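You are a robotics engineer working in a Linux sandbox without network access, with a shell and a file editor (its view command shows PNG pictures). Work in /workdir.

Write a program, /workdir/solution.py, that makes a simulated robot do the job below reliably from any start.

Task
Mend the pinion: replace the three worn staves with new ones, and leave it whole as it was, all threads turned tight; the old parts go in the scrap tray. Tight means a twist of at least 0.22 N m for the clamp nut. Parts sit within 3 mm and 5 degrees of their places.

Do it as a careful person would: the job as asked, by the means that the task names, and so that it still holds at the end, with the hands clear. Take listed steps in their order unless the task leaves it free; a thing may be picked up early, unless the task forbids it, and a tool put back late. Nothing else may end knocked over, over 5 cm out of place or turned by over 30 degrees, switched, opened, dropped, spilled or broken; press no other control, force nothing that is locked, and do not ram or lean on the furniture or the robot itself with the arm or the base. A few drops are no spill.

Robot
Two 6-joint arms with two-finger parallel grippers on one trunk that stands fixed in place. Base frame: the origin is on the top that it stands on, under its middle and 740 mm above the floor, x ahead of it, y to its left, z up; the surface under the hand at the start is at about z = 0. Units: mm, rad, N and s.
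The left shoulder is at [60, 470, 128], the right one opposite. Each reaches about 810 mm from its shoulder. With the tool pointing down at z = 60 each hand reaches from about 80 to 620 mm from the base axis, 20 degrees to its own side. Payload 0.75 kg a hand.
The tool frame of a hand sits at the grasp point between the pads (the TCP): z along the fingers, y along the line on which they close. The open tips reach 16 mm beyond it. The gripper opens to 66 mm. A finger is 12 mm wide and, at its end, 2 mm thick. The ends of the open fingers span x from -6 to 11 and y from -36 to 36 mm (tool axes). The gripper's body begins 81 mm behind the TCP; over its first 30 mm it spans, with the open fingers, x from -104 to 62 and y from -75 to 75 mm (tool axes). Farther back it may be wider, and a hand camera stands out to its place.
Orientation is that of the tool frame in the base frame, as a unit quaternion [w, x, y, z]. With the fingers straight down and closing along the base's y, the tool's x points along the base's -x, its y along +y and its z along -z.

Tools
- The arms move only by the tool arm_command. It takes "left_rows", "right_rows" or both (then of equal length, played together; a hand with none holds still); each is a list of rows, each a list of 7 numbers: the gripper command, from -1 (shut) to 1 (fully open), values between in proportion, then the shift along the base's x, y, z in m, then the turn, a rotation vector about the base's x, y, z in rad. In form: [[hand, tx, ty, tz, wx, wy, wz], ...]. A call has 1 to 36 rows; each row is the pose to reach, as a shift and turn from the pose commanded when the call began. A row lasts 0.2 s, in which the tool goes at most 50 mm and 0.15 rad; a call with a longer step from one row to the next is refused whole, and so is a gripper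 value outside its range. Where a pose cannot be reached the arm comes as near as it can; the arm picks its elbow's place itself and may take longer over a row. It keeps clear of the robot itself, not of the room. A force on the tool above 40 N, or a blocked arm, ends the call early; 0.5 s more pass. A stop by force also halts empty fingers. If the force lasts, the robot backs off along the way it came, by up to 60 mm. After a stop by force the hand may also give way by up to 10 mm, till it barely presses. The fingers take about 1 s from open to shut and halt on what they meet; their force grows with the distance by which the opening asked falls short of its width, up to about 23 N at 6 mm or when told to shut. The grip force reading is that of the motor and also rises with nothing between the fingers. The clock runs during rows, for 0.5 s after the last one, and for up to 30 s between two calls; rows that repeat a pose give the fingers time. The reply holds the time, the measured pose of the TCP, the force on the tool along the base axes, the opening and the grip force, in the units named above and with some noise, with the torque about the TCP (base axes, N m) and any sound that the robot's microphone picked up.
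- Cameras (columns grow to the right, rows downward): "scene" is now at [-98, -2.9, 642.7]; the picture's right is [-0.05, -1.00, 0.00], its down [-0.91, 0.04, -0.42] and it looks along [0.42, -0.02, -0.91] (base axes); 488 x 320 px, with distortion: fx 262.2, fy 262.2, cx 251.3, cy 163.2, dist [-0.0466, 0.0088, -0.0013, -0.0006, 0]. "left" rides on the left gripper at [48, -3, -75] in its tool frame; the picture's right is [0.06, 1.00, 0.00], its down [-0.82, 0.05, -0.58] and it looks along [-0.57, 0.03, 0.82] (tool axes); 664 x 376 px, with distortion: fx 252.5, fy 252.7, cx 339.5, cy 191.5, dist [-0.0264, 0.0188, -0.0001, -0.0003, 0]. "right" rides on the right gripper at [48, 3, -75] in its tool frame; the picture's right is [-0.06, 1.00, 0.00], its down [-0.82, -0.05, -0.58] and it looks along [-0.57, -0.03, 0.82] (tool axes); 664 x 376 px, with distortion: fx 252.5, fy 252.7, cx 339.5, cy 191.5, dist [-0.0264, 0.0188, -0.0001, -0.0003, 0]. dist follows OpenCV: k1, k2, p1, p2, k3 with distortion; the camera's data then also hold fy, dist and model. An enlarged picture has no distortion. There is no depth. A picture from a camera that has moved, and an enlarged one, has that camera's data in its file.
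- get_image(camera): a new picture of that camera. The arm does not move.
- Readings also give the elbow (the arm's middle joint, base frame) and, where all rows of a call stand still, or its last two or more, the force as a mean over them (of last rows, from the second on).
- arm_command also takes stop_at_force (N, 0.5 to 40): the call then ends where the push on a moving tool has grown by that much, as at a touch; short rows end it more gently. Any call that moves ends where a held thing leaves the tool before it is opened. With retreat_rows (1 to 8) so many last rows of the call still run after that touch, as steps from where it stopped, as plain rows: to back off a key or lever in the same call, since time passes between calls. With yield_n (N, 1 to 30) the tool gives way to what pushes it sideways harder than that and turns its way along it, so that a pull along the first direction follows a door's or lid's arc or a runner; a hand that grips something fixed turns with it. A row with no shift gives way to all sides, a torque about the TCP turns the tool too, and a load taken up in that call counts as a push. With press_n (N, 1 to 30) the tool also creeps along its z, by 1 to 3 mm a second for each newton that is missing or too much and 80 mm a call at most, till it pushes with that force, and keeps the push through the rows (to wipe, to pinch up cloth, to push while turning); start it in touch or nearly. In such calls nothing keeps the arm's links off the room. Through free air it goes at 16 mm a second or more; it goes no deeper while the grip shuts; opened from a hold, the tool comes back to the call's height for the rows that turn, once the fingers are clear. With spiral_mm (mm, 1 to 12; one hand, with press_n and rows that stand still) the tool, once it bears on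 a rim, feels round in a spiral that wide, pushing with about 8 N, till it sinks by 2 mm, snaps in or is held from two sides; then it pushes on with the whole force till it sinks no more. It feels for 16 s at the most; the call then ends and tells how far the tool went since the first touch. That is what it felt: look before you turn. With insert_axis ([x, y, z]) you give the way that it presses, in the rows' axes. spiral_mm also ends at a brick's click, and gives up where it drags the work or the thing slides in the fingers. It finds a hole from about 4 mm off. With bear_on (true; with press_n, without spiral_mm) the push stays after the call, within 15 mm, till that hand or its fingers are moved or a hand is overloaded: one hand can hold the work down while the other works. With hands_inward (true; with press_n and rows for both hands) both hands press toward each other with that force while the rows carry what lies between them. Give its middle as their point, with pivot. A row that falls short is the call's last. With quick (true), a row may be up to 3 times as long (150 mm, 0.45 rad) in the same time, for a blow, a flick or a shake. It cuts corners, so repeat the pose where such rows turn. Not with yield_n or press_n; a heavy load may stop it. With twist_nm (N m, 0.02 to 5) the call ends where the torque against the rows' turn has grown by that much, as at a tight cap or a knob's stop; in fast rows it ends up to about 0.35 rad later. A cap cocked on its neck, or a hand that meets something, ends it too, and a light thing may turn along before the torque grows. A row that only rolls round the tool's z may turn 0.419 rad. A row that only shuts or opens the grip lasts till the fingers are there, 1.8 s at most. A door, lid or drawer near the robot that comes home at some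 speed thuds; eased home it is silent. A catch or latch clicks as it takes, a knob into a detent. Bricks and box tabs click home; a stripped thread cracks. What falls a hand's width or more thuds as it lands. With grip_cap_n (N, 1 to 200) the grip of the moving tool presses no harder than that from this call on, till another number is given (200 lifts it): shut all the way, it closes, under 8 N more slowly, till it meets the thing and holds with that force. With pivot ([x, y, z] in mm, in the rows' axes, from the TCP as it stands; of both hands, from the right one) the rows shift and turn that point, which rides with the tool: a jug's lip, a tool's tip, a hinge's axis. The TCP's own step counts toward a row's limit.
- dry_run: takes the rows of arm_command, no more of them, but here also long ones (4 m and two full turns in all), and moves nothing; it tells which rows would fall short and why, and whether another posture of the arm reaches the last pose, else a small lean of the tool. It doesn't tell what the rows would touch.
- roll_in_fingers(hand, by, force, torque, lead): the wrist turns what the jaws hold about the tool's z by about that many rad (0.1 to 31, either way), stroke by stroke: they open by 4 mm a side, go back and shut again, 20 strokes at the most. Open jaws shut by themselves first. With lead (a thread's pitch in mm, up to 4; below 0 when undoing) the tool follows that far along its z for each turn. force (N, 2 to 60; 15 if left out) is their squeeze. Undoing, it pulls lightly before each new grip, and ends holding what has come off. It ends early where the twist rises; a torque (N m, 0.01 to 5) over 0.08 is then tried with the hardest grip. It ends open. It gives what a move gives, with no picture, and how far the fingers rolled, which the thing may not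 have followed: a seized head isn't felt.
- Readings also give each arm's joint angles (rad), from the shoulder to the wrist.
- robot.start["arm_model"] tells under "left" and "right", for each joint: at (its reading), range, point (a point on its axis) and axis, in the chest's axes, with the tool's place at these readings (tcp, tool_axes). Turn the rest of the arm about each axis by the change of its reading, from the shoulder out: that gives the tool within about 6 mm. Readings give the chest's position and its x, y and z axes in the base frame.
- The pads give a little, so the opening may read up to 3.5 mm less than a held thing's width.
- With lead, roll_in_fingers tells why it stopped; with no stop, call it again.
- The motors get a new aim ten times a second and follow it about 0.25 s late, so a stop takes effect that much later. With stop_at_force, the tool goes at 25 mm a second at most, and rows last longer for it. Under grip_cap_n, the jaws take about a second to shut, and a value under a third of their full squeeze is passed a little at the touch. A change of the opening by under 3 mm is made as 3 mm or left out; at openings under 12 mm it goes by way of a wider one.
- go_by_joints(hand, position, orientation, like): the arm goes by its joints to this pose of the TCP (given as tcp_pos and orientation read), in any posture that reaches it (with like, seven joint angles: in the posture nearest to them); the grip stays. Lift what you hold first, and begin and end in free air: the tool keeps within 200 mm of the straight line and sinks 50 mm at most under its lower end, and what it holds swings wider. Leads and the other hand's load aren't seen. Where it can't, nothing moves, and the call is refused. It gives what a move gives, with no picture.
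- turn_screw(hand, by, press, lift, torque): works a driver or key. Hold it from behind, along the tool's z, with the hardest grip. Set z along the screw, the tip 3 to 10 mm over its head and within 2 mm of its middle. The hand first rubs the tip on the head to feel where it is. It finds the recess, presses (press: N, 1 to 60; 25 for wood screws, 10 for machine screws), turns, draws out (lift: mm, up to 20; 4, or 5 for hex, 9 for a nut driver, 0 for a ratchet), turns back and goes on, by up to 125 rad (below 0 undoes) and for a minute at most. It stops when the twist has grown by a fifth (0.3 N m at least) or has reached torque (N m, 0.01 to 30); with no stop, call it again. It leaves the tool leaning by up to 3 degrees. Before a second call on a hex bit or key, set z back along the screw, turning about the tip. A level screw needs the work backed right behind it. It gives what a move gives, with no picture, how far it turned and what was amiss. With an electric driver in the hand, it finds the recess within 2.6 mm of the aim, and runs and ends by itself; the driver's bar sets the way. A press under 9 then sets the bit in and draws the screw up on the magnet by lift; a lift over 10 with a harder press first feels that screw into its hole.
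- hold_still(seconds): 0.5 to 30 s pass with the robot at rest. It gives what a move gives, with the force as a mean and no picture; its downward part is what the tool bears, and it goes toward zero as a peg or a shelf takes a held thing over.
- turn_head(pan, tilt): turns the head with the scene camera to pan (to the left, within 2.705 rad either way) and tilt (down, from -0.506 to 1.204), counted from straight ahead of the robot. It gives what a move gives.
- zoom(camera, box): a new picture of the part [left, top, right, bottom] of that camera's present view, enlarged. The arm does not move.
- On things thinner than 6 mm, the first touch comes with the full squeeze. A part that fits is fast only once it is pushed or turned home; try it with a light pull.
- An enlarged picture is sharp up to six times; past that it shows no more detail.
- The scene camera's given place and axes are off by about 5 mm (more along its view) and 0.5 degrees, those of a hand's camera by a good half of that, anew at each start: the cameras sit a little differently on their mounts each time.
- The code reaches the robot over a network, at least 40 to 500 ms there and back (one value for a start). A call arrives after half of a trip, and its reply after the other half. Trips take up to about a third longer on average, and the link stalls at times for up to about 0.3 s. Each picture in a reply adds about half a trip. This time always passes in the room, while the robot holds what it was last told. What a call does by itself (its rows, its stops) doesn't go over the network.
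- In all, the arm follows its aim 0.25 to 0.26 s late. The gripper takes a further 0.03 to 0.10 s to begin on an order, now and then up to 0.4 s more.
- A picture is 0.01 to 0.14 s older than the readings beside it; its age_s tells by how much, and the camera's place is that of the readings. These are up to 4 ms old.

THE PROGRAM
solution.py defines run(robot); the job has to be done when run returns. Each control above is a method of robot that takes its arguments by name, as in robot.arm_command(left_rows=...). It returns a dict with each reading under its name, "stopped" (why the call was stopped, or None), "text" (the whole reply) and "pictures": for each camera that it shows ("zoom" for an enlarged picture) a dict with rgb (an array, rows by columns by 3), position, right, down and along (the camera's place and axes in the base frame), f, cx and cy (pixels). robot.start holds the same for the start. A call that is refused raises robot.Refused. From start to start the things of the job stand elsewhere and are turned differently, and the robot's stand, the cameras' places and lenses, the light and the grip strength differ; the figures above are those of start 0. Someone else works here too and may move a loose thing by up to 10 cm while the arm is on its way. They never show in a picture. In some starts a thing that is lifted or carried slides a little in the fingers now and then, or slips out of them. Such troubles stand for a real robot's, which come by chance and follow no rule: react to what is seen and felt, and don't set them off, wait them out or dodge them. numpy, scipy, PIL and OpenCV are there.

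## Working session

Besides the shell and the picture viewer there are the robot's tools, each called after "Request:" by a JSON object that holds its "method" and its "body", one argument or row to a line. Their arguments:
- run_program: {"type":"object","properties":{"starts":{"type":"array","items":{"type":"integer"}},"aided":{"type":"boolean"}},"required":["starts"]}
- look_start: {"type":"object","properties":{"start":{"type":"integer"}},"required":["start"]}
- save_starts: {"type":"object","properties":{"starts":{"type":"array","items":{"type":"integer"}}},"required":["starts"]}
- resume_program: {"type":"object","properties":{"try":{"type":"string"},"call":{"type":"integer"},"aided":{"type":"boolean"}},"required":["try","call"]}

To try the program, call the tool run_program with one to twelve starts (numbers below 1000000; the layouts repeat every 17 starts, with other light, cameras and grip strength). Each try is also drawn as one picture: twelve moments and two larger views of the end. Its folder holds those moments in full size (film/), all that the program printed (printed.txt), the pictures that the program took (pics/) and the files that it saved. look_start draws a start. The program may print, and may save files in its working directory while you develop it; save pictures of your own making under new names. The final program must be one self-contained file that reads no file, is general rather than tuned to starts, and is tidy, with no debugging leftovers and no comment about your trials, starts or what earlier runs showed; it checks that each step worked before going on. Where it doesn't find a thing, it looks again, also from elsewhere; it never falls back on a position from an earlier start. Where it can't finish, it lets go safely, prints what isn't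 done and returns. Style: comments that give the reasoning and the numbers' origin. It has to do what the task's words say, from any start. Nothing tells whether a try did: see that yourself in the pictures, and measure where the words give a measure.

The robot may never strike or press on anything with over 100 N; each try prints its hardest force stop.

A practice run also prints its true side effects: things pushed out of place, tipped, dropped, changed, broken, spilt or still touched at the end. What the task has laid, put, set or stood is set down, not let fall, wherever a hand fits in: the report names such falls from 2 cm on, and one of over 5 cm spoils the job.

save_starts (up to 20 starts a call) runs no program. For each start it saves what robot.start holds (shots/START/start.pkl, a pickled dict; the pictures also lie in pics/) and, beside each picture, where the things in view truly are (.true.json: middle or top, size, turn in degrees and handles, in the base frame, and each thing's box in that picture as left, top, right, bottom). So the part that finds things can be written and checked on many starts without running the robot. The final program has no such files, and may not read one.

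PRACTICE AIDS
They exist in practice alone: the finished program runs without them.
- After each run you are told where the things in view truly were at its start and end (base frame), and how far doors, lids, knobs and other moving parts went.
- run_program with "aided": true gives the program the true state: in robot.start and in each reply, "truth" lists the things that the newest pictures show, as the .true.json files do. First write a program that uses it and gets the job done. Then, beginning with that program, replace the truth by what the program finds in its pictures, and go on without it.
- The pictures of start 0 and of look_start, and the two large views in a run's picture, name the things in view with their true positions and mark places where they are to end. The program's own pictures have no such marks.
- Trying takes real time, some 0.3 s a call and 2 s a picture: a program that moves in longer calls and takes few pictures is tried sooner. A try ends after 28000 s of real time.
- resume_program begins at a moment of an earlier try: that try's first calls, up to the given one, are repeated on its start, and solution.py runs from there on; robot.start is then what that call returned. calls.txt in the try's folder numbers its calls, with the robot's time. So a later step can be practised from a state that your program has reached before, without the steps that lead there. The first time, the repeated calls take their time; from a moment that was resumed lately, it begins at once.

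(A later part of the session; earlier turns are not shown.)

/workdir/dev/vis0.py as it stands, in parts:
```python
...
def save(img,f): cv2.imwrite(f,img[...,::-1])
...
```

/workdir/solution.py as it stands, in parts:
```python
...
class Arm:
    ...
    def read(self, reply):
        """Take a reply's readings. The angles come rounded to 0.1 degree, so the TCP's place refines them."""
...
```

Request:
{"method": "run_program", "body": {
  "starts": [87,88,89,90,91,92,93,94,95,96,97,98]
}}

```text
start 87: the program ran to its end; ended at 1260 s after 496 calls; force stops 0; side effects: none; picture: runs/057_start87/film.png
truly, at the start (base frame, mm): pale stave middle [121.0, 337.0, 54.0], turned -83.0 degrees; pale stave middle [128.0, 277.0, 54.0], turned -83.0 degrees; pale stave middle [110.0, 75.0, 76.0], turned -90.0 degrees; pale stave middle [135.0, 217.0, 54.0], turned -83.0 degrees; pale stave middle [110.0, 5.0, 76.0], turned -90.0 degrees; top disc middle [145.0, 40.0, 133.0], turned -90.0 degrees; clamp nut middle [145.0, 40.0, 165.0], turned -90.0 degrees; worn stave middle [95.0, 40.0, 76.0], turned -90.0 degrees; scrap top [152.0, -180.0, 4.0], turned -126.0 degrees; stave rack middle [128.0, 277.0, 8.0], turned -83.0 degrees; lantern leaflet middle [401.0, -137.0, 133.0], turned -96.0 degrees
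truly, at the end (base frame, mm): pale stave middle [145.0, -10.0, 76.0], turned -90.0 degrees; pale stave middle [146.0, 90.0, 76.0], turned -105.0 degrees; pale stave middle [195.0, 40.0, 76.0], turned -90.0 degrees; pale stave middle [180.0, 75.0, 76.0], turned -90.0 degrees; pale stave middle [95.0, 40.0, 76.0], turned -70.0 degrees; pale stave middle [110.0, 75.0, 76.0], turned -90.0 degrees; pale stave middle [180.0, 4.0, 76.0], turned 87.0 degrees; pale stave middle [110.0, 5.0, 76.0], turned -90.0 degrees; top disc middle [145.0, 40.0, 133.0], turned -90.0 degrees; clamp nut middle [145.0, 40.0, 165.0], turned -16.0 degrees; worn stave middle [149.0, -177.0, 14.0], turned 144.0 degrees; worn stave middle [173.0, -198.0, 14.0], turned 144.0 degrees; worn stave middle [124.0, -159.0, 14.0], turned -36.0 degrees; scrap top [153.0, -178.0, 4.0], turned -126.0 degrees; lantern leaflet middle [401.0, -137.0, 133.0], turned -96.0 degrees; stave rack middle [128.0, 279.0, 8.0], turned -83.0 degrees
The pinion is mended.

start 88: the program ran to its end; ended at 1277 s after 484 calls; force stops 0; side effects: none; picture: runs/057_start88/film.png
truly, at the start (base frame, mm): pale stave middle [354.0, 307.0, 54.0], turned -95.0 degrees; pale stave middle [230.0, 75.0, 76.0], turned -90.0 degrees; pale stave middle [349.0, 247.0, 54.0], turned -95.0 degrees; pale stave middle [160.0, 75.0, 76.0], turned -90.0 degrees; pale stave middle [344.0, 187.0, 54.0], turned -95.0 degrees; pale stave middle [160.0, 5.0, 76.0], turned -90.0 degrees; top disc middle [195.0, 40.0, 133.0], turned -90.0 degrees; clamp nut middle [195.0, 40.0, 165.0], turned -90.0 degrees; worn stave middle [230.0, 5.0, 76.0], turned -90.0 degrees; worn stave middle [145.0, 40.0, 76.0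], turned -90.0 degrees; scrap top [164.0, -217.0, 4.0], turned -60.0 degrees; stave rack middle [349.0, 247.0, 8.0], turned -95.0 degrees; scrap tray middle [164.0, -217.0, 18.0], turned -60.0 degrees; lantern leaflet middle [511.0, -145.0, 133.0], turned -87.0 degrees
truly, at the end (base frame, mm): pale stave middle [195.0, -10.0, 76.0], turned -90.0 degrees; pale stave middle [195.0, 90.0, 76.0], turned 168.0 degrees; pale stave middle [245.0, 40.0, 76.0], turned -90.0 degrees; pale stave middle [230.0, 75.0, 76.0], turned -90.0 degrees; pale stave middle [145.0, 40.0, 76.0], turned -93.0 degrees; pale stave middle [160.0, 75.0, 76.0], turned -90.0 degrees; pale stave middle [230.0, 5.0, 76.0], turned 51.0 degrees; pale stave middle [160.0, 5.0, 76.0], turned -90.0 degrees; top disc middle [195.0, 40.0, 133.0], turned -90.0 degrees; clamp nut middle [195.0, 40.0, 165.0], turned -10.0 degrees; worn stave middle [159.0, -209.0, 14.0], turned 31.0 degrees; worn stave middle [189.0, -194.0, 14.0], turned 31.0 degrees; worn stave middle [134.0, -224.0, 14.0], turned -149.0 degrees; scrap top [164.0, -217.0, 4.0], turned -60.0 degrees; stave rack middle [349.0, 246.0, 8.0], turned -95.0 degrees; scrap tray middle [164.0, -217.0, 18.0], turned -60.0 degrees
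The pinion is mended.

start 89: the program ran to its end; ended at 1108 s after 489 calls; force stops 0; side effects: none; picture: runs/057_start89/film.png
truly, at the start (base frame, mm): pale stave middle [376.0, 271.0, 54.0], turned -59.0 degrees; pale stave middle [280.0, 75.0, 76.0], turned -90.0 degrees; pale stave middle [407.0, 219.0, 54.0], turned -59.0 degrees; pale stave middle [210.0, 75.0, 76.0], turned -90.0 degrees; pale stave middle [438.0, 168.0, 54.0], turned -59.0 degrees; pale stave middle [210.0, 5.0, 76.0], turned -90.0 degrees; top disc middle [245.0, 40.0, 133.0], turned -90.0 degrees; clamp nut middle [245.0, 40.0, 165.0], turned -90.0 degrees; worn stave middle [280.0, 5.0, 76.0], turned -90.0 degrees; worn stave middle [245.0, 90.0, 76.0], turned -90.0 degrees; worn stave middle [195.0, 40.0, 76.0], turned -90.0 degrees; scrap top [289.0, -172.0, 4.0], turned -59.0 degrees; stave rack middle [407.0, 219.0, 8.0], turned -59.0 degrees; lantern leaflet middle [536.0, -228.0, 133.0], turned -100.0 degrees; scrap tray middle [289.0, -172.0, 18.0], turned -59.0 degrees
truly, at the end (base frame, mm): pale stave middle [245.0, -10.0, 76.0], turned -90.0 degrees; pale stave middle [245.0, 90.0, 76.0], turned -150.0 degrees; pale stave middle [295.0, 40.0, 76.0], turned -90.0 degrees; pale stave middle [280.0, 75.0, 76.0], turned -90.0 degrees; pale stave middle [196.0, 39.0, 76.0], turned -46.0 degrees; pale stave middle [210.0, 75.0, 76.0], turned -90.0 degrees; pale stave middle [280.0, 5.0, 76.0], turned 87.0 degrees; pale stave middle [210.0, 5.0, 76.0], turned -90.0 degrees; top disc middle [245.0, 40.0, 133.0], turned -90.0 degrees; clamp nut middle [245.0, 40.0, 165.0], turned -7.0 degrees; worn stave middle [288.0, -172.0, 14.0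], turned 31.0 degrees; worn stave middle [314.0, -153.0, 14.0], turned -150.0 degrees; worn stave middle [261.0, -185.0, 14.0], turned -149.0 degrees; scrap top [289.0, -172.0, 4.0], turned -59.0 degrees; lantern leaflet middle [536.0, -228.0, 133.0], turned -100.0 degrees; stave rack middle [406.0, 220.0, 8.0], turned -58.0 degrees
The pinion is mended.

start 90: the program ran to its end; ended at 1116 s after 519 calls; force stops 0; side effects: none; picture: runs/057_start90/film.png
truly, at the start (base frame, mm): pale stave middle [245.0, -60.0, 76.0], turned -90.0 degrees; pale stave middle [196.0, 330.0, 54.0], turned -112.0 degrees; pale stave middle [280.0, 25.0, 76.0], turned -90.0 degrees; pale stave middle [174.0, 275.0, 54.0], turned -112.0 degrees; pale stave middle [210.0, 25.0, 76.0], turned -90.0 degrees; pale stave middle [152.0, 219.0, 54.0], turned -112.0 degrees; pale stave middle [210.0, -45.0, 76.0], turned -90.0 degrees; top disc middle [245.0, -10.0, 133.0], turned -90.0 degrees; clamp nut middle [245.0, -10.0, 165.0], turned -90.0 degrees; worn stave middle [280.0, -45.0, 76.0], turned -90.0 degrees; worn stave middle [245.0, 40.0, 76.0], turned -90.0 degrees; worn stave middle [195.0, -10.0, 76.0], turned -90.0 degrees; scrap top [300.0, -205.0, 4.0], turned -105.0 degrees; scrap tray middle [300.0, -205.0, 18.0], turned -105.0 degrees; stave rack middle [174.0, 275.0, 8.0], turned -112.0 degrees; lantern leaflet middle [544.0, -191.0, 133.0], turned -91.0 degrees
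truly, at the end (base frame, mm): pale stave middle [245.0, -60.0, 76.0], turned -90.0 degrees; pale stave middle [281.0, -45.0, 76.0], turned 54.0 degrees; pale stave middle [295.0, -10.0, 76.0], turned -90.0 degrees; pale stave middle [280.0, 25.0, 76.0], turned -90.0 degrees; pale stave middle [195.0, -10.0, 76.0], turned -91.0 degrees; pale stave middle [210.0, 25.0, 76.0], turned -90.0 degrees; pale stave middle [245.0, 40.0, 76.0], turned -170.0 degrees; pale stave middle [210.0, -45.0, 76.0], turned -90.0 degrees; top disc middle [245.0, -10.0, 133.0], turned -90.0 degrees; clamp nut middle [245.0, -10.0, 165.0], turned -125.0 degrees; worn stave middle [304.0, -201.0, 14.0], turned 165.0 degrees; worn stave middle [331.0, -214.0, 14.0], turned -16.0 degrees; worn stave middle [272.0, -197.0, 14.0], turned -15.0 degrees; scrap top [301.0, -202.0, 4.0], turned -105.0 degrees; stave rack middle [173.0, 275.0, 8.0], turned -111.0 degrees; scrap tray middle [301.0, -202.0, 18.0], turned -105.0 degrees
The pinion is mended.

start 91: the program ran to its end; ended at 1196 s after 519 calls; force stops 0; side effects: none; picture: runs/057_start91/film.png
truly, at the start (base frame, mm): pale stave middle [114.0, 330.0, 54.0], turned -68.0 degrees; pale stave middle [245.0, 40.0, 76.0], turned -90.0 degrees; pale stave middle [137.0, 274.0, 54.0], turned -68.0 degrees; pale stave middle [160.0, 75.0, 76.0], turned -90.0 degrees; pale stave middle [160.0, 219.0, 54.0], turned -68.0 degrees; pale stave middle [160.0, 5.0, 76.0], turned -90.0 degrees; top disc middle [195.0, 40.0, 133.0], turned -90.0 degrees; clamp nut middle [195.0, 40.0, 165.0], turned -90.0 degrees; worn stave middle [145.0, 40.0, 76.0], turned -90.0 degrees; scrap top [213.0, -235.0, 4.0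], turned -75.0 degrees; stave rack middle [137.0, 274.0, 8.0], turned -68.0 degrees; scrap tray middle [213.0, -235.0, 18.0], turned -75.0 degrees
truly, at the end (base frame, mm): pale stave middle [195.0, -10.0, 76.0], turned -90.0 degrees; pale stave middle [195.0, 90.0, 76.0], turned -145.0 degrees; pale stave middle [245.0, 40.0, 76.0], turned -90.0 degrees; pale stave middle [230.0, 75.0, 76.0], turned -90.0 degrees; pale stave middle [145.0, 40.0, 76.0], turned -43.0 degrees; pale stave middle [160.0, 75.0, 76.0], turned -90.0 degrees; pale stave middle [230.0, 4.0, 76.0], turned 93.0 degrees; pale stave middle [160.0, 5.0, 76.0], turned -90.0 degrees; top disc middle [195.0, 40.0, 133.0], turned -89.0 degrees; clamp nut middle [195.0, 40.0, 165.0], turned -10.0 degrees; worn stave middle [211.0, -231.0, 14.0], turned 105.0 degrees; worn stave middle [219.0, -278.0, 14.0], turned -76.0 degrees; worn stave middle [197.0, -187.0, 14.0], turned -75.0 degrees; scrap top [216.0, -234.0, 4.0], turned -75.0 degrees; scrap tray middle [216.0, -234.0, 18.0], turned -75.0 degrees; stave rack middle [136.0, 275.0, 8.0], turned -68.0 degrees
Trying again (the stave does not go into its hole in the opened pinion).
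Trying again (the fingers shut to 0 mm, not to 41).
The pinion is mended.

start 92: the program ran to its end; ended at 1192 s after 513 calls; force stops 1, the hardest at 40 N; side effects: none; picture: runs/057_start92/film.png
truly, at the start (base frame, mm): pale stave middle [122.0, 299.0, 54.0], turned -55.0 degrees; pale stave middle [230.0, 75.0, 76.0], turned -90.0 degrees; pale stave middle [157.0, 250.0, 54.0], turned -55.0 degrees; pale stave middle [160.0, 75.0, 76.0], turned -90.0 degrees; pale stave middle [191.0, 201.0, 54.0], turned -55.0 degrees; pale stave middle [160.0, 5.0, 76.0], turned -90.0 degrees; top disc middle [195.0, 40.0, 133.0], turned -90.0 degrees; clamp nut middle [195.0, 40.0, 165.0], turned -90.0 degrees; worn stave middle [230.0, 5.0, 76.0], turned -90.0 degrees; worn stave middle [145.0, 40.0, 76.0], turned -90.0 degrees; scrap top [253.0, -251.0, 4.0], turned -74.0 degrees; stave rack middle [157.0, 250.0, 8.0], turned -55.0 degrees; scrap tray middle [253.0, -251.0, 18.0], turned -74.0 degrees; lantern leaflet middle [474.0, -215.0, 133.0], turned -94.0 degrees
truly, at the end (base frame, mm): pale stave middle [195.0, -10.0, 76.0], turned -90.0 degrees; pale stave middle [195.0, 90.0, 76.0], turned -113.0 degrees; pale stave middle [245.0, 40.0, 76.0], turned -90.0 degrees; pale stave middle [230.0, 75.0, 76.0], turned -90.0 degrees; pale stave middle [145.0, 40.0, 76.0], turned -28.0 degrees; pale stave middle [160.0, 75.0, 76.0], turned -90.0 degrees; pale stave middle [231.0, 5.0, 76.0], turned 104.0 degrees; pale stave middle [160.0, 5.0, 76.0], turned -90.0 degrees; top disc middle [195.0, 40.0, 133.0], turned -89.0 degrees; clamp nut middle [195.0, 40.0, 165.0], turned -14.0 degrees; worn stave middle [251.0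, -248.0, 14.0], turned 107.0 degrees; worn stave middle [262.0, -290.0, 14.0], turned -74.0 degrees; worn stave middle [238.0, -203.0, 14.0], turned -74.0 degrees; scrap top [254.0, -250.0, 4.0], turned -74.0 degrees; scrap tray middle [254.0, -250.0, 18.0], turned -74.0 degrees; lantern leaflet middle [474.0, -215.0, 133.0], turned -94.0 degrees
Trying again (the left arm was stopped: stopped in row 7 (left hand): the force on the tool passed its limit at 40 N (the readings are from after the stop); the commanded pose is now the measured one).
The pinion is mended.

start 93: the program ran to its end; ended at 1125 s after 494 calls; force stops 0; side effects: none; picture: runs/057_start93/film.png
truly, at the start (base frame, mm): pale stave middle [245.0, -10.0, 76.0], turned -90.0 degrees; pale stave middle [133.0, 230.0, 54.0], turned -89.0 degrees; pale stave middle [280.0, 75.0, 76.0], turned -90.0 degrees; pale stave middle [134.0, 170.0, 54.0], turned -89.0 degrees; pale stave middle [210.0, 75.0, 76.0], turned -90.0 degrees; pale stave middle [135.0, 110.0, 54.0], turned -89.0 degrees; pale stave middle [210.0, 5.0, 76.0], turned -90.0 degrees; top disc middle [245.0, 40.0, 133.0], turned -90.0 degrees; clamp nut middle [245.0, 40.0, 165.0], turned -90.0 degrees; worn stave middle [280.0, 5.0, 76.0], turned -90.0 degrees; worn stave middle [245.0, 90.0, 76.0], turned -90.0 degrees; worn stave middle [195.0, 40.0, 76.0], turned -90.0 degrees; scrap top [221.0, -259.0, 4.0], turned -113.0 degrees; stave rack middle [134.0, 170.0, 8.0], turned -89.0 degrees; scrap tray middle [221.0, -259.0, 18.0], turned -113.0 degrees
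truly, at the end (base frame, mm): pale stave middle [245.0, -10.0, 76.0], turned -90.0 degrees; pale stave middle [245.0, 90.0, 76.0], turned -143.0 degrees; pale stave middle [295.0, 40.0, 76.0], turned -90.0 degrees; pale stave middle [280.0, 75.0, 76.0], turned -90.0 degrees; pale stave middle [195.0, 40.0, 76.0], turned -51.0 degrees; pale stave middle [210.0, 75.0, 76.0], turned -90.0 degrees; pale stave middle [280.0, 5.0, 76.0], turned 90.0 degrees; pale stave middle [210.0, 5.0, 76.0], turned -90.0 degrees; top disc middle [245.0, 40.0, 133.0], turned -89.0 degrees; clamp nut middle [245.0, 40.0, 165.0], turned -6.0 degrees; worn stave middle [222.0, -258.0, 14.0], turned 157.0 degrees; worn stave middle [251.0, -272.0, 14.0], turned -23.0 degrees; worn stave middle [192.0, -248.0, 14.0], turned -23.0 degrees; scrap top [222.0, -257.0, 4.0], turned -113.0 degrees; scrap tray middle [222.0, -257.0, 18.0], turned -113.0 degrees; lantern leaflet middle [533.0, -158.0, 133.0], turned -80.0 degrees
Trying again (the left arm was stopped: stopped in row 10 (left hand): the held thing left the tool; the commanded pose is now the measured one).
The pinion is mended.

start 94: the program ran to its end; ended at 1282 s after 608 calls; force stops 0; side effects: none; picture: runs/057_start94/film.png
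truly, at the start (base frame, mm): pale stave middle [295.0, -60.0, 76.0], turned -90.0 degrees; pale stave middle [228.0, 289.0, 54.0], turned -114.0 degrees; pale stave middle [330.0, 25.0, 76.0], turned -90.0 degrees; pale stave middle [204.0, 234.0, 54.0], turned -114.0 degrees; pale stave middle [260.0, 25.0, 76.0], turned -90.0 degrees; pale stave middle [179.0, 179.0, 54.0], turned -114.0 degrees; pale stave middle [260.0, -45.0, 76.0], turned -90.0 degrees; top disc middle [295.0, -10.0, 133.0], turned -90.0 degrees; clamp nut middle [295.0, -10.0, 165.0], turned -90.0 degrees; worn stave middle [330.0, -45.0, 76.0], turned -90.0 degrees; worn stave middle [295.0, 40.0, 76.0], turned -90.0 degrees; worn stave middle [245.0, -10.0, 76.0], turned -90.0 degrees; scrap top [257.0, -291.0, 4.0], turned -88.0 degrees; stave rack middle [204.0, 234.0, 8.0], turned -114.0 degrees; scrap tray middle [257.0, -291.0, 18.0], turned -88.0 degrees; lantern leaflet middle [582.0, -183.0, 133.0], turned -88.0 degrees
truly, at the end (base frame, mm): pale stave middle [295.0, -60.0, 76.0], turned -90.0 degrees; pale stave middle [331.0, -45.0, 76.0], turned 29.0 degrees; pale stave middle [330.0, 25.0, 76.0], turned -90.0 degrees; pale stave middle [245.0, -10.0, 76.0], turned -96.0 degrees; pale stave middle [260.0, 25.0, 76.0], turned -90.0 degrees; pale stave middle [295.0, 40.0, 76.0], turned -174.0 degrees; pale stave middle [260.0, -45.0, 76.0], turned -90.0 degrees; top disc middle [295.0, -10.0, 133.0], turned -90.0 degrees; clamp nut middle [295.0, -10.0, 165.0], turned 53.0 degrees; worn stave middle [260.0, -283.0, 14.0], turned 93.0 degrees; worn stave middle [258.0, -331.0, 14.0], turned -88.0 degrees; worn stave middle [255.0, -239.0, 14.0], turned -86.0 degrees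; scrap top [264.0, -289.0, 4.0], turned -88.0 degrees; scrap tray middle [264.0, -289.0, 18.0], turned -88.0 degrees; stave rack middle [204.0, 234.0, 8.0], turned -114.0 degrees; lantern leaflet middle [582.0, -183.0, 133.0], turned -88.0 degrees
The pinion is mended.

start 95: the program ran to its end; ended at 1173 s after 499 calls; force stops 0; side effects: none; picture: runs/057_start95/film.png
truly, at the start (base frame, mm): pale stave middle [291.0, 316.0, 54.0], turned -103.0 degrees; pale stave middle [277.0, 257.0, 54.0], turned -103.0 degrees; pale stave middle [160.0, 75.0, 76.0], turned -90.0 degrees; pale stave middle [264.0, 199.0, 54.0], turned -103.0 degrees; pale stave middle [160.0, 5.0, 76.0], turned -90.0 degrees; top disc middle [195.0, 40.0, 133.0], turned -90.0 degrees; clamp nut middle [195.0, 40.0, 165.0], turned -90.0 degrees; worn stave middle [145.0, 40.0, 76.0], turned -90.0 degrees; scrap top [197.0, -220.0, 4.0], turned -103.0 degrees; stave rack middle [277.0, 257.0, 8.0], turned -103.0 degrees; lantern leaflet middle [501.0, -204.0, 133.0], turned -92.0 degrees; scrap tray middle [197.0, -220.0, 18.0], turned -103.0 degrees
truly, at the end (base frame, mm): pale stave middle [195.0, -10.0, 76.0], turned -90.0 degrees; pale stave middle [230.0, 5.0, 76.0], turned 28.0 degrees; pale stave middle [245.0, 40.0, 76.0], turned -90.0 degrees; pale stave middle [230.0, 75.0, 76.0], turned -90.0 degrees; pale stave middle [145.0, 40.0, 76.0], turned -101.0 degrees; pale stave middle [160.0, 75.0, 76.0], turned -90.0 degrees; pale stave middle [195.0, 90.0, 76.0], turned 179.0 degrees; pale stave middle [160.0, 5.0, 76.0], turned -90.0 degrees; top disc middle [195.0, 40.0, 133.0], turned -89.0 degrees; clamp nut middle [195.0, 40.0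, 165.0], turned -26.0 degrees; worn stave middle [193.0, -217.0, 14.0], turned 77.0 degrees; worn stave middle [186.0, -258.0, 14.0], turned -103.0 degrees; worn stave middle [201.0, -169.0, 14.0], turned -102.0 degrees; scrap top [198.0, -220.0, 4.0], turned -103.0 degrees; stave rack middle [277.0, 257.0, 8.0], turned -103.0 degrees; scrap tray middle [198.0, -220.0, 18.0], turned -103.0 degrees
The pinion is mended.

start 96: the program ran to its end; ended at 1135 s after 528 calls; force stops 0; side effects: none; picture: runs/057_start96/film.png
truly, at the start (base frame, mm): pale stave middle [245.0, -60.0, 76.0], turned -90.0 degrees; pale stave middle [277.0, 354.0, 54.0], turned -103.0 degrees; pale stave middle [280.0, 25.0, 76.0], turned -90.0 degrees; pale stave middle [263.0, 296.0, 54.0], turned -103.0 degrees; pale stave middle [210.0, 25.0, 76.0], turned -90.0 degrees; pale stave middle [249.0, 238.0, 54.0], turned -103.0 degrees; pale stave middle [210.0, -45.0, 76.0], turned -90.0 degrees; top disc middle [245.0, -10.0, 133.0], turned -90.0 degrees; clamp nut middle [245.0, -10.0, 165.0], turned -90.0 degrees; worn stave middle [280.0, -45.0, 76.0], turned -90.0 degrees; worn stave middle [245.0, 40.0, 76.0], turned -90.0 degrees; worn stave middle [195.0, -10.0, 76.0], turned -90.0 degrees; scrap top [294.0, -250.0, 4.0], turned -86.0 degrees; lantern leaflet middle [493.0, -291.0, 133.0], turned -90.0 degrees; stave rack middle [263.0, 296.0, 8.0], turned -103.0 degrees; scrap tray middle [294.0, -250.0, 18.0], turned -86.0 degrees
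truly, at the end (base frame, mm): pale stave middle [245.0, -60.0, 76.0], turned -90.0 degrees; pale stave middle [280.0, -45.0, 76.0], turned 43.0 degrees; pale stave middle [295.0, -10.0, 76.0], turned -90.0 degrees; pale stave middle [280.0, 25.0, 76.0], turned -90.0 degrees; pale stave middle [196.0, -10.0, 76.0], turned -105.0 degrees; pale stave middle [210.0, 25.0, 76.0], turned -90.0 degrees; pale stave middle [245.0, 40.0, 76.0], turned 176.0 degrees; pale stave middle [210.0, -45.0, 76.0], turned -90.0 degrees; top disc middle [245.0, -10.0, 133.0], turned -91.0 degrees; clamp nut middle [245.0, -10.0, 165.0], turned -124.0 degrees; worn stave middle [293.0, -246.0, 14.0], turned 95.0 degrees; worn stave middle [297.0, -291.0, 14.0], turned -86.0 degrees; worn stave middle [292.0, -203.0, 14.0], turned -85.0 degrees; scrap top [297.0, -249.0, 4.0], turned -85.0 degrees; lantern leaflet middle [493.0, -291.0, 133.0], turned -90.0 degrees; stave rack middle [262.0, 298.0, 8.0], turned -104.0 degrees
The pinion is mended.

start 97: the program ran to its end; ended at 1104 s after 504 calls; force stops 0; side effects: none; picture: runs/057_start97/film.png
truly, at the start (base frame, mm): pale stave middle [295.0, -10.0, 76.0], turned -90.0 degrees; pale stave middle [224.0, 347.0, 54.0], turned -81.0 degrees; pale stave middle [345.0, 40.0, 76.0], turned -90.0 degrees; pale stave middle [330.0, 75.0, 76.0], turned -90.0 degrees; pale stave middle [233.0, 288.0, 54.0], turned -81.0 degrees; pale stave middle [260.0, 75.0, 76.0], turned -90.0 degrees; pale stave middle [242.0, 229.0, 54.0], turned -81.0 degrees; pale stave middle [260.0, 5.0, 76.0], turned -90.0 degrees; top disc middle [295.0, 40.0, 133.0], turned -90.0 degrees; clamp nut middle [295.0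, 40.0, 165.0], turned -90.0 degrees; worn stave middle [330.0, 5.0, 76.0], turned -90.0 degrees; worn stave middle [295.0, 90.0, 76.0], turned -90.0 degrees; worn stave middle [245.0, 40.0, 76.0], turned -90.0 degrees; scrap top [275.0, -242.0, 4.0], turned -61.0 degrees; stave rack middle [233.0, 288.0, 8.0], turned -81.0 degrees; scrap tray middle [275.0, -242.0, 18.0], turned -61.0 degrees
truly, at the end (base frame, mm): pale stave middle [295.0, -10.0, 76.0], turned -90.0 degrees; pale stave middle [295.0, 90.0, 76.0], turned -176.0 degrees; pale stave middle [330.0, 75.0, 76.0], turned -90.0 degrees; pale stave middle [245.0, 39.0, 76.0], turned -77.0 degrees; pale stave middle [260.0, 75.0, 76.0], turned -90.0 degrees; pale stave middle [330.0, 4.0, 76.0], turned 60.0 degrees; pale stave middle [260.0, 5.0, 76.0], turned -90.0 degrees; top disc middle [295.0, 40.0, 133.0], turned -90.0 degrees; clamp nut middle [295.0, 40.0, 165.0], turned -19.0 degrees; worn stave middle [271.0, -233.0, 14.0], turned 29.0 degrees; worn stave middle [299.0, -222.0, 14.0], turned 30.0 degrees; worn stave middle [245.0, -251.0, 14.0], turned -151.0 degrees; scrap top [275.0, -242.0, 4.0], turned -61.0 degrees; stave rack middle [232.0, 289.0, 8.0], turned -81.0 degrees; scrap tray middle [275.0, -242.0, 18.0], turned -61.0 degrees; lantern leaflet middle [551.0, -229.0, 133.0], turned -90.0 degrees
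The pinion is mended.

start 98: the program ran to its end; ended at 1263 s after 518 calls; force stops 0; side effects: none; picture: runs/057_start98/film.png
truly, at the start (base frame, mm): pale stave middle [384.0, 325.0, 54.0], turned -118.0 degrees; pale stave middle [355.0, 272.0, 54.0], turned -118.0 degrees; pale stave middle [160.0, 75.0, 76.0], turned -90.0 degrees; pale stave middle [326.0, 219.0, 54.0], turned -118.0 degrees; pale stave middle [160.0, 5.0, 76.0], turned -90.0 degrees; top disc middle [195.0, 40.0, 133.0], turned -90.0 degrees; clamp nut middle [195.0, 40.0, 165.0], turned -90.0 degrees; worn stave middle [145.0, 40.0, 76.0], turned -90.0 degrees; scrap top [265.0, -191.0, 4.0], turned -59.0 degrees; stave rack middle [355.0, 272.0, 8.0], turned -118.0 degrees; scrap tray middle [265.0, -191.0, 18.0], turned -59.0 degrees; lantern leaflet middle [482.0, -146.0, 133.0], turned -91.0 degrees
truly, at the end (base frame, mm): pale stave middle [195.0, -10.0, 76.0], turned -90.0 degrees; pale stave middle [230.0, 5.0, 76.0], turned 6.0 degrees; pale stave middle [245.0, 40.0, 76.0], turned -90.0 degrees; pale stave middle [230.0, 75.0, 76.0], turned -90.0 degrees; pale stave middle [145.0, 40.0, 76.0], turned -121.0 degrees; pale stave middle [160.0, 75.0, 76.0], turned -90.0 degrees; pale stave middle [195.0, 90.0, 76.0], turned 158.0 degrees; pale stave middle [160.0, 5.0, 76.0], turned -90.0 degrees; top disc middle [195.0, 40.0, 133.0], turned -89.0 degrees; clamp nut middle [195.0, 40.0, 165.0], turned -7.0 degrees; worn stave middle [261.0, -180.0, 14.0], turned 32.0 degrees; worn stave middle [289.0, -166.0, 14.0], turned -149.0 degrees; worn stave middle [237.0, -196.0, 14.0], turned -149.0 degrees; scrap top [265.0, -191.0, 4.0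], turned -59.0 degrees; stave rack middle [354.0, 273.0, 8.0], turned -119.0 degrees; scrap tray middle [265.0, -191.0, 18.0], turned -59.0 degrees
The pinion is mended.
```

```bash
cd /workdir/runs && for s in 91 92 93; do echo "$s: $(grep hold_still 057_start$s/calls.txt | tr '\n' ';')"; done; ls 057_start93/pics | grep png | tr '\n' ' '; echo; ls 057_start91/pics | grep png | tr '\n' ' '; echo; ls 057_start94/pics | grep png | tr '\n' ' '; echo;  ls 057_start97/pics | grep png | tr '\n' ' '; ls 057_start93/film
```

```text
91: 238 620.7 s hold_still;308 780.6 s hold_still;
92: 344 881.6 s hold_still;
93: 319 799.5 s hold_still;
000_left.png 000_right.png 000_scene.png 003_zoom.png 007_zoom.png 009_scene.png 010_zoom.png 011_scene.png 012_scene.png 015_right.png 017_right.png 021_right.png 023_right.png 028_left.png 031_left.png 034_left.png 037_left.png 039_zoom.png 105_scene.png 106_scene.png 108_zoom.png 121_zoom.png 134_zoom.png 161_scene.png 163_left.png 187_zoom.png 190_scene.png 192_zoom.png 199_right.png 210_right.png 212_zoom.png 222_right.png 233_right.png 235_zoom.png 244_right.png 254_right.png 257_scene.png 259_zoom.png 261_zoom.png 267_zoom.png 278_zoom.png 281_zoom.png 283_zoom.png 285_zoom.png 292_zoom.png 302_zoom.png 306_zoom.png 308_zoom.png 310_zoom.png 318_zoom.png 324_zoom.png 327_zoom.png 330_left.png 340_left.png 357_left.png 359_zoom.png 375_zoom.png 382_zoom.png 394_zoom.png 457_zoom.png 549_zoom.png 
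000_left.png 000_right.png 000_scene.png 003_zoom.png 007_zoom.png 009_scene.png 010_zoom.png 011_scene.png 012_scene.png 015_right.png 018_right.png 021_right.png 024_right.png 029_left.png 032_left.png 035_left.png 037_left.png 040_zoom.png 107_scene.png 108_scene.png 110_zoom.png 123_zoom.png 139_zoom.png 167_scene.png 169_left.png 193_zoom.png 196_scene.png 198_zoom.png 208_right.png 219_right.png 221_zoom.png 231_right.png 242_right.png 244_zoom.png 251_right.png 261_right.png 263_scene.png 265_zoom.png 267_zoom.png 273_zoom.png 285_zoom.png 296_zoom.png 299_zoom.png 301_zoom.png 303_zoom.png 310_zoom.png 320_zoom.png 323_zoom.png 325_zoom.png 327_zoom.png 335_zoom.png 344_zoom.png 348_zoom.png 351_left.png 360_left.png 362_scene.png 364_left.png 374_left.png 391_left.png 393_zoom.png 401_zoom.png 413_zoom.png 479_zoom.png 573_zoom.png 
000_left.png 000_right.png 000_scene.png 003_zoom.png 007_zoom.png 009_scene.png 010_zoom.png 011_scene.png 012_scene.png 015_left.png 017_left.png 021_left.png 024_left.png 029_right.png 031_right.png 035_right.png 038_right.png 040_zoom.png 119_scene.png 120_scene.png 122_zoom.png 139_zoom.png 155_zoom.png 185_scene.png 187_right.png 213_zoom.png 216_scene.png 218_zoom.png 228_right.png 239_right.png 241_zoom.png 250_right.png 260_right.png 263_zoom.png 271_right.png 282_right.png 284_scene.png 286_zoom.png 288_zoom.png 295_zoom.png 306_zoom.png 309_zoom.png 311_zoom.png 313_zoom.png 320_zoom.png 330_zoom.png 333_zoom.png 336_zoom.png 338_zoom.png 346_zoom.png 357_zoom.png 360_zoom.png 364_right.png 372_right.png 388_right.png 391_zoom.png 398_zoom.png 410_zoom.png 466_zoom.png 665_zoom.png 
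000_left.png 000_right.png 000_scene.png 003_zoom.png 007_zoom.png 009_scene.png 010_zoom.png 011_scene.png 012_scene.png 015_right.png 017_right.png 020_right.png 022_right.png 026_left.png 029_left.png 032_left.png 034_left.png 037_zoom.png 117_scene.png 118_scene.png 120_zoom.png 137_zoom.png 150_zoom.png 178_scene.png 180_left.png 207_zoom.png 210_scene.png 212_zoom.png 220_right.png 231_right.png 233_zoom.png 239_right.png 250_right.png 253_zoom.png 259_right.png 270_right.png 272_scene.png 274_zoom.png 276_zoom.png 284_zoom.png 294_zoom.png 297_zoom.png 299_zoom.png 301_zoom.png 310_zoom.png 316_zoom.png 319_zoom.png 322_zoom.png 324_zoom.png 332_zoom.png 341_zoom.png 344_zoom.png 347_left.png 357_left.png 374_left.png 377_zoom.png 386_zoom.png 398_zoom.png 452_zoom.png 557_zoom.png 00_0s.png
01_33s.png
02_75s.png
03_127s.png
04_205s.png
05_311s.png
06_394s.png
07_557s.png
08_654s.png
09_807s.png
10_945s.png
11_1125s.png
```

View /workdir/runs/057_start93/film.png

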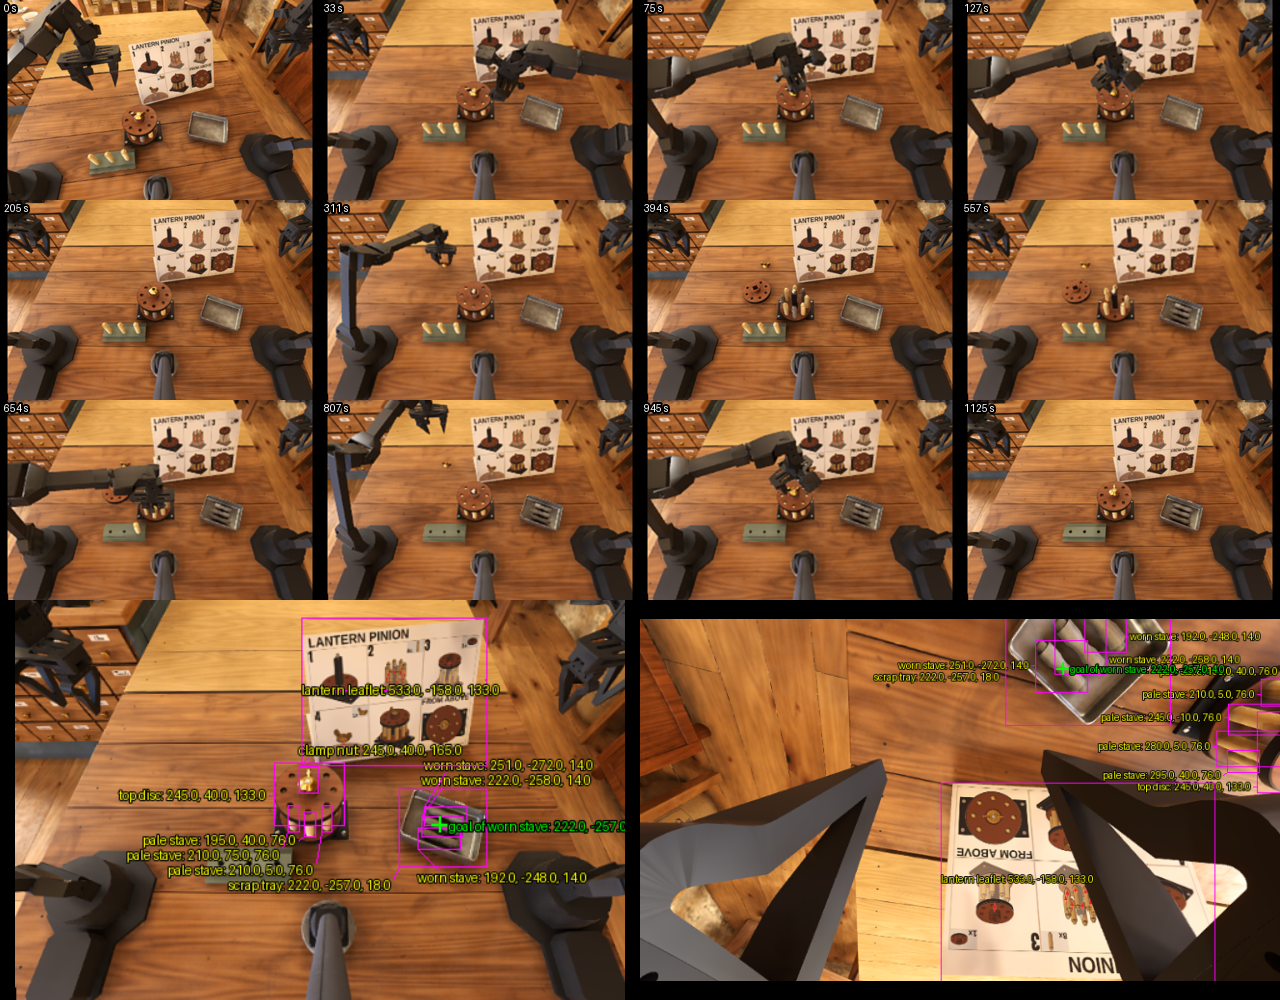

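```bash
cd /workdir/runs && python3 - <<'EOF'
from PIL import Image, ImageDraw
items = [('93','359_zoom'),('93','375_zoom'),('93','382_zoom'),
         ('91','351_left'),('91','360_left'),('91','364_left'),
         ('94','360_zoom'),('94','665_zoom'),('97','344_zoom'),('97','557_zoom')]
W,H = 420, 280
sheet = Image.new('RGB', (3*W, 4*H))
for i,(s,n) in enumerate(items):
    im = Image.open(f'057_start{s}/pics/{n}.png').convert('RGB'); im.thumbnail((W,H))
    ImageDraw.Draw(im).text((4,4), f'{s} {n}', fill='yellow')
    sheet.paste(im, ((i%3)*W, (i//3)*H))
sheet.save('/workdir/dev/sheet057.png')
EOF
sed -n 305,322p 057_start93/calls.txt | tr '\n' ';'; echo; sed -n 328,348p 057_start92/calls.txt | tr '\n' ';'; echo; sed -n 298,314p 057_start91/calls.txt | tr '\n' ';'
```

```text
305 765.9 s arm_command;306 767.9 s arm_command;307 770.5 s arm_command;308 770.6 s get_image;309 777.0 s arm_command;310 777.1 s zoom;311 781.9 s arm_command;312 784.1 s arm_command;313 786.1 s arm_command;314 788.1 s arm_command;315 790.1 s arm_command;316 793.0 s arm_command;317 795.6 s arm_command;318 797.9 s arm_command;319 799.5 s hold_still;320 801.5 s arm_command;321 803.9 s arm_command;322 806.5 s arm_command;
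328 839.0 s get_image;329 844.7 s arm_command;330 844.9 s zoom;331 849.8 s arm_command;332 851.9 s arm_command;333 853.9 s arm_command;334 857.0 s arm_command;335 859.5 s arm_command;336 862.4 s arm_command;337 869.3 s arm_command;338 869.5 s zoom;339 872.0 s arm_command;340 874.0 s arm_command;341 876.1 s arm_command;342 878.1 s arm_command;343 880.0 s arm_command;344 881.6 s hold_still;345 884.1 s arm_command;346 885.8 s arm_command;347 886.7 s go_by_joints;348 888.3 s arm_command;
298 753.4 s arm_command;299 756.1 s arm_command;300 756.2 s zoom;301 764.2 s arm_command;302 767.4 s arm_command;303 767.5 s get_image;304 771.4 s arm_command;305 773.4 s arm_command;306 776.0 s arm_command;307 779.0 s arm_command;308 780.6 s hold_still;309 782.7 s arm_command;310 785.1 s arm_command;311 788.6 s arm_command;312 788.7 s get_image;313 793.2 s arm_command;314 793.4 s get_image;
```

View /workdir/dev/sheet057.png

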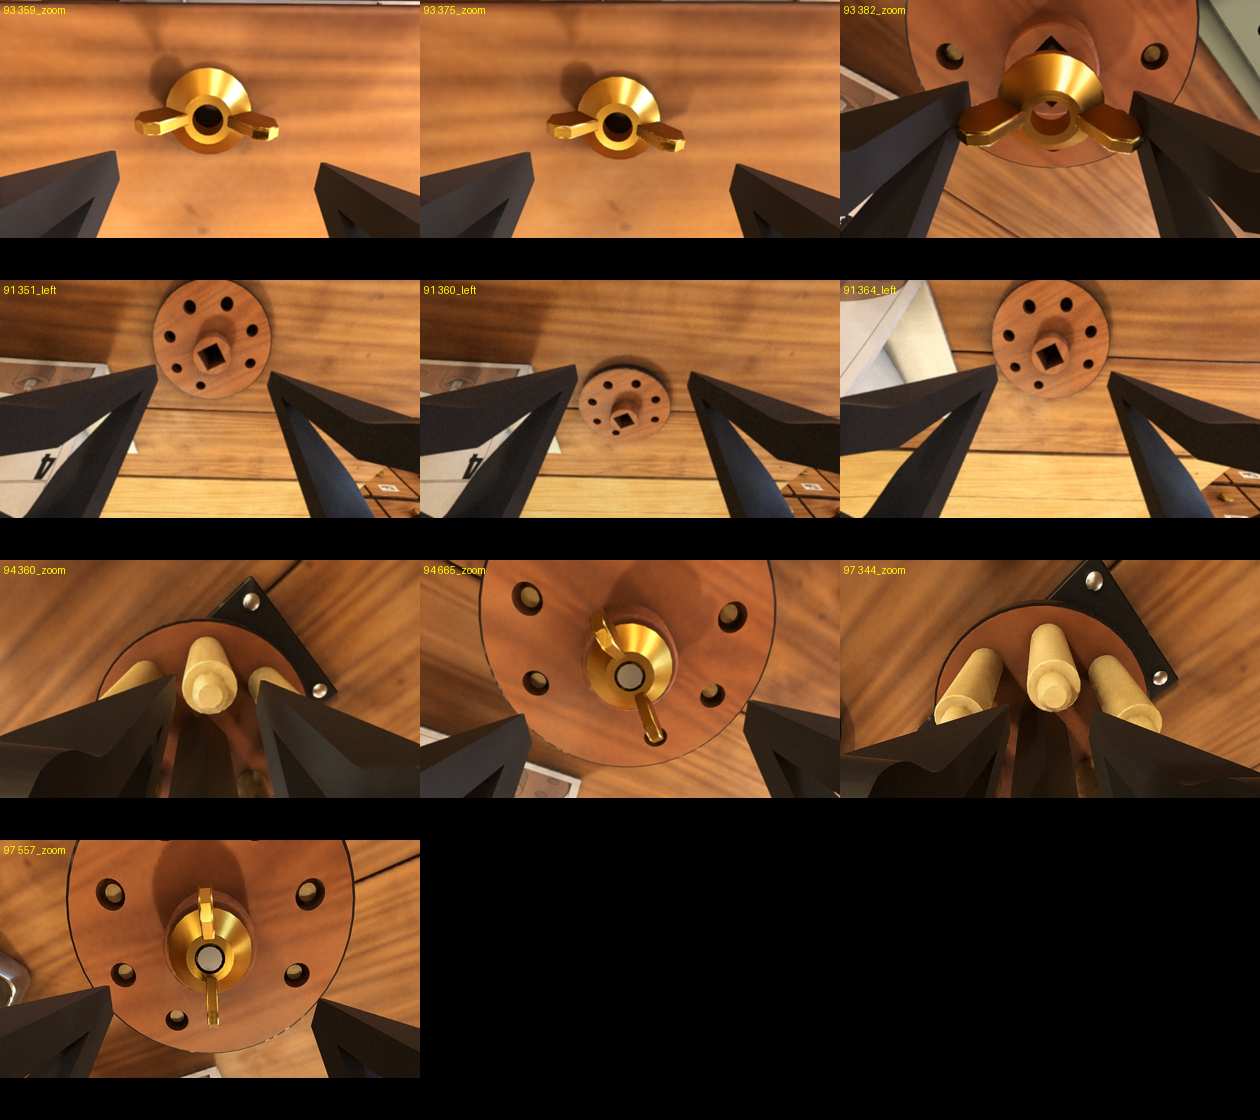

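```bash
cd /workdir && cmp solution.py runs/057_start87/solution.py && echo same && python3 -c "import ast;ast.parse(open('solution.py').read())" && cp -r dev/src dev/src_057
```

```text
same
```

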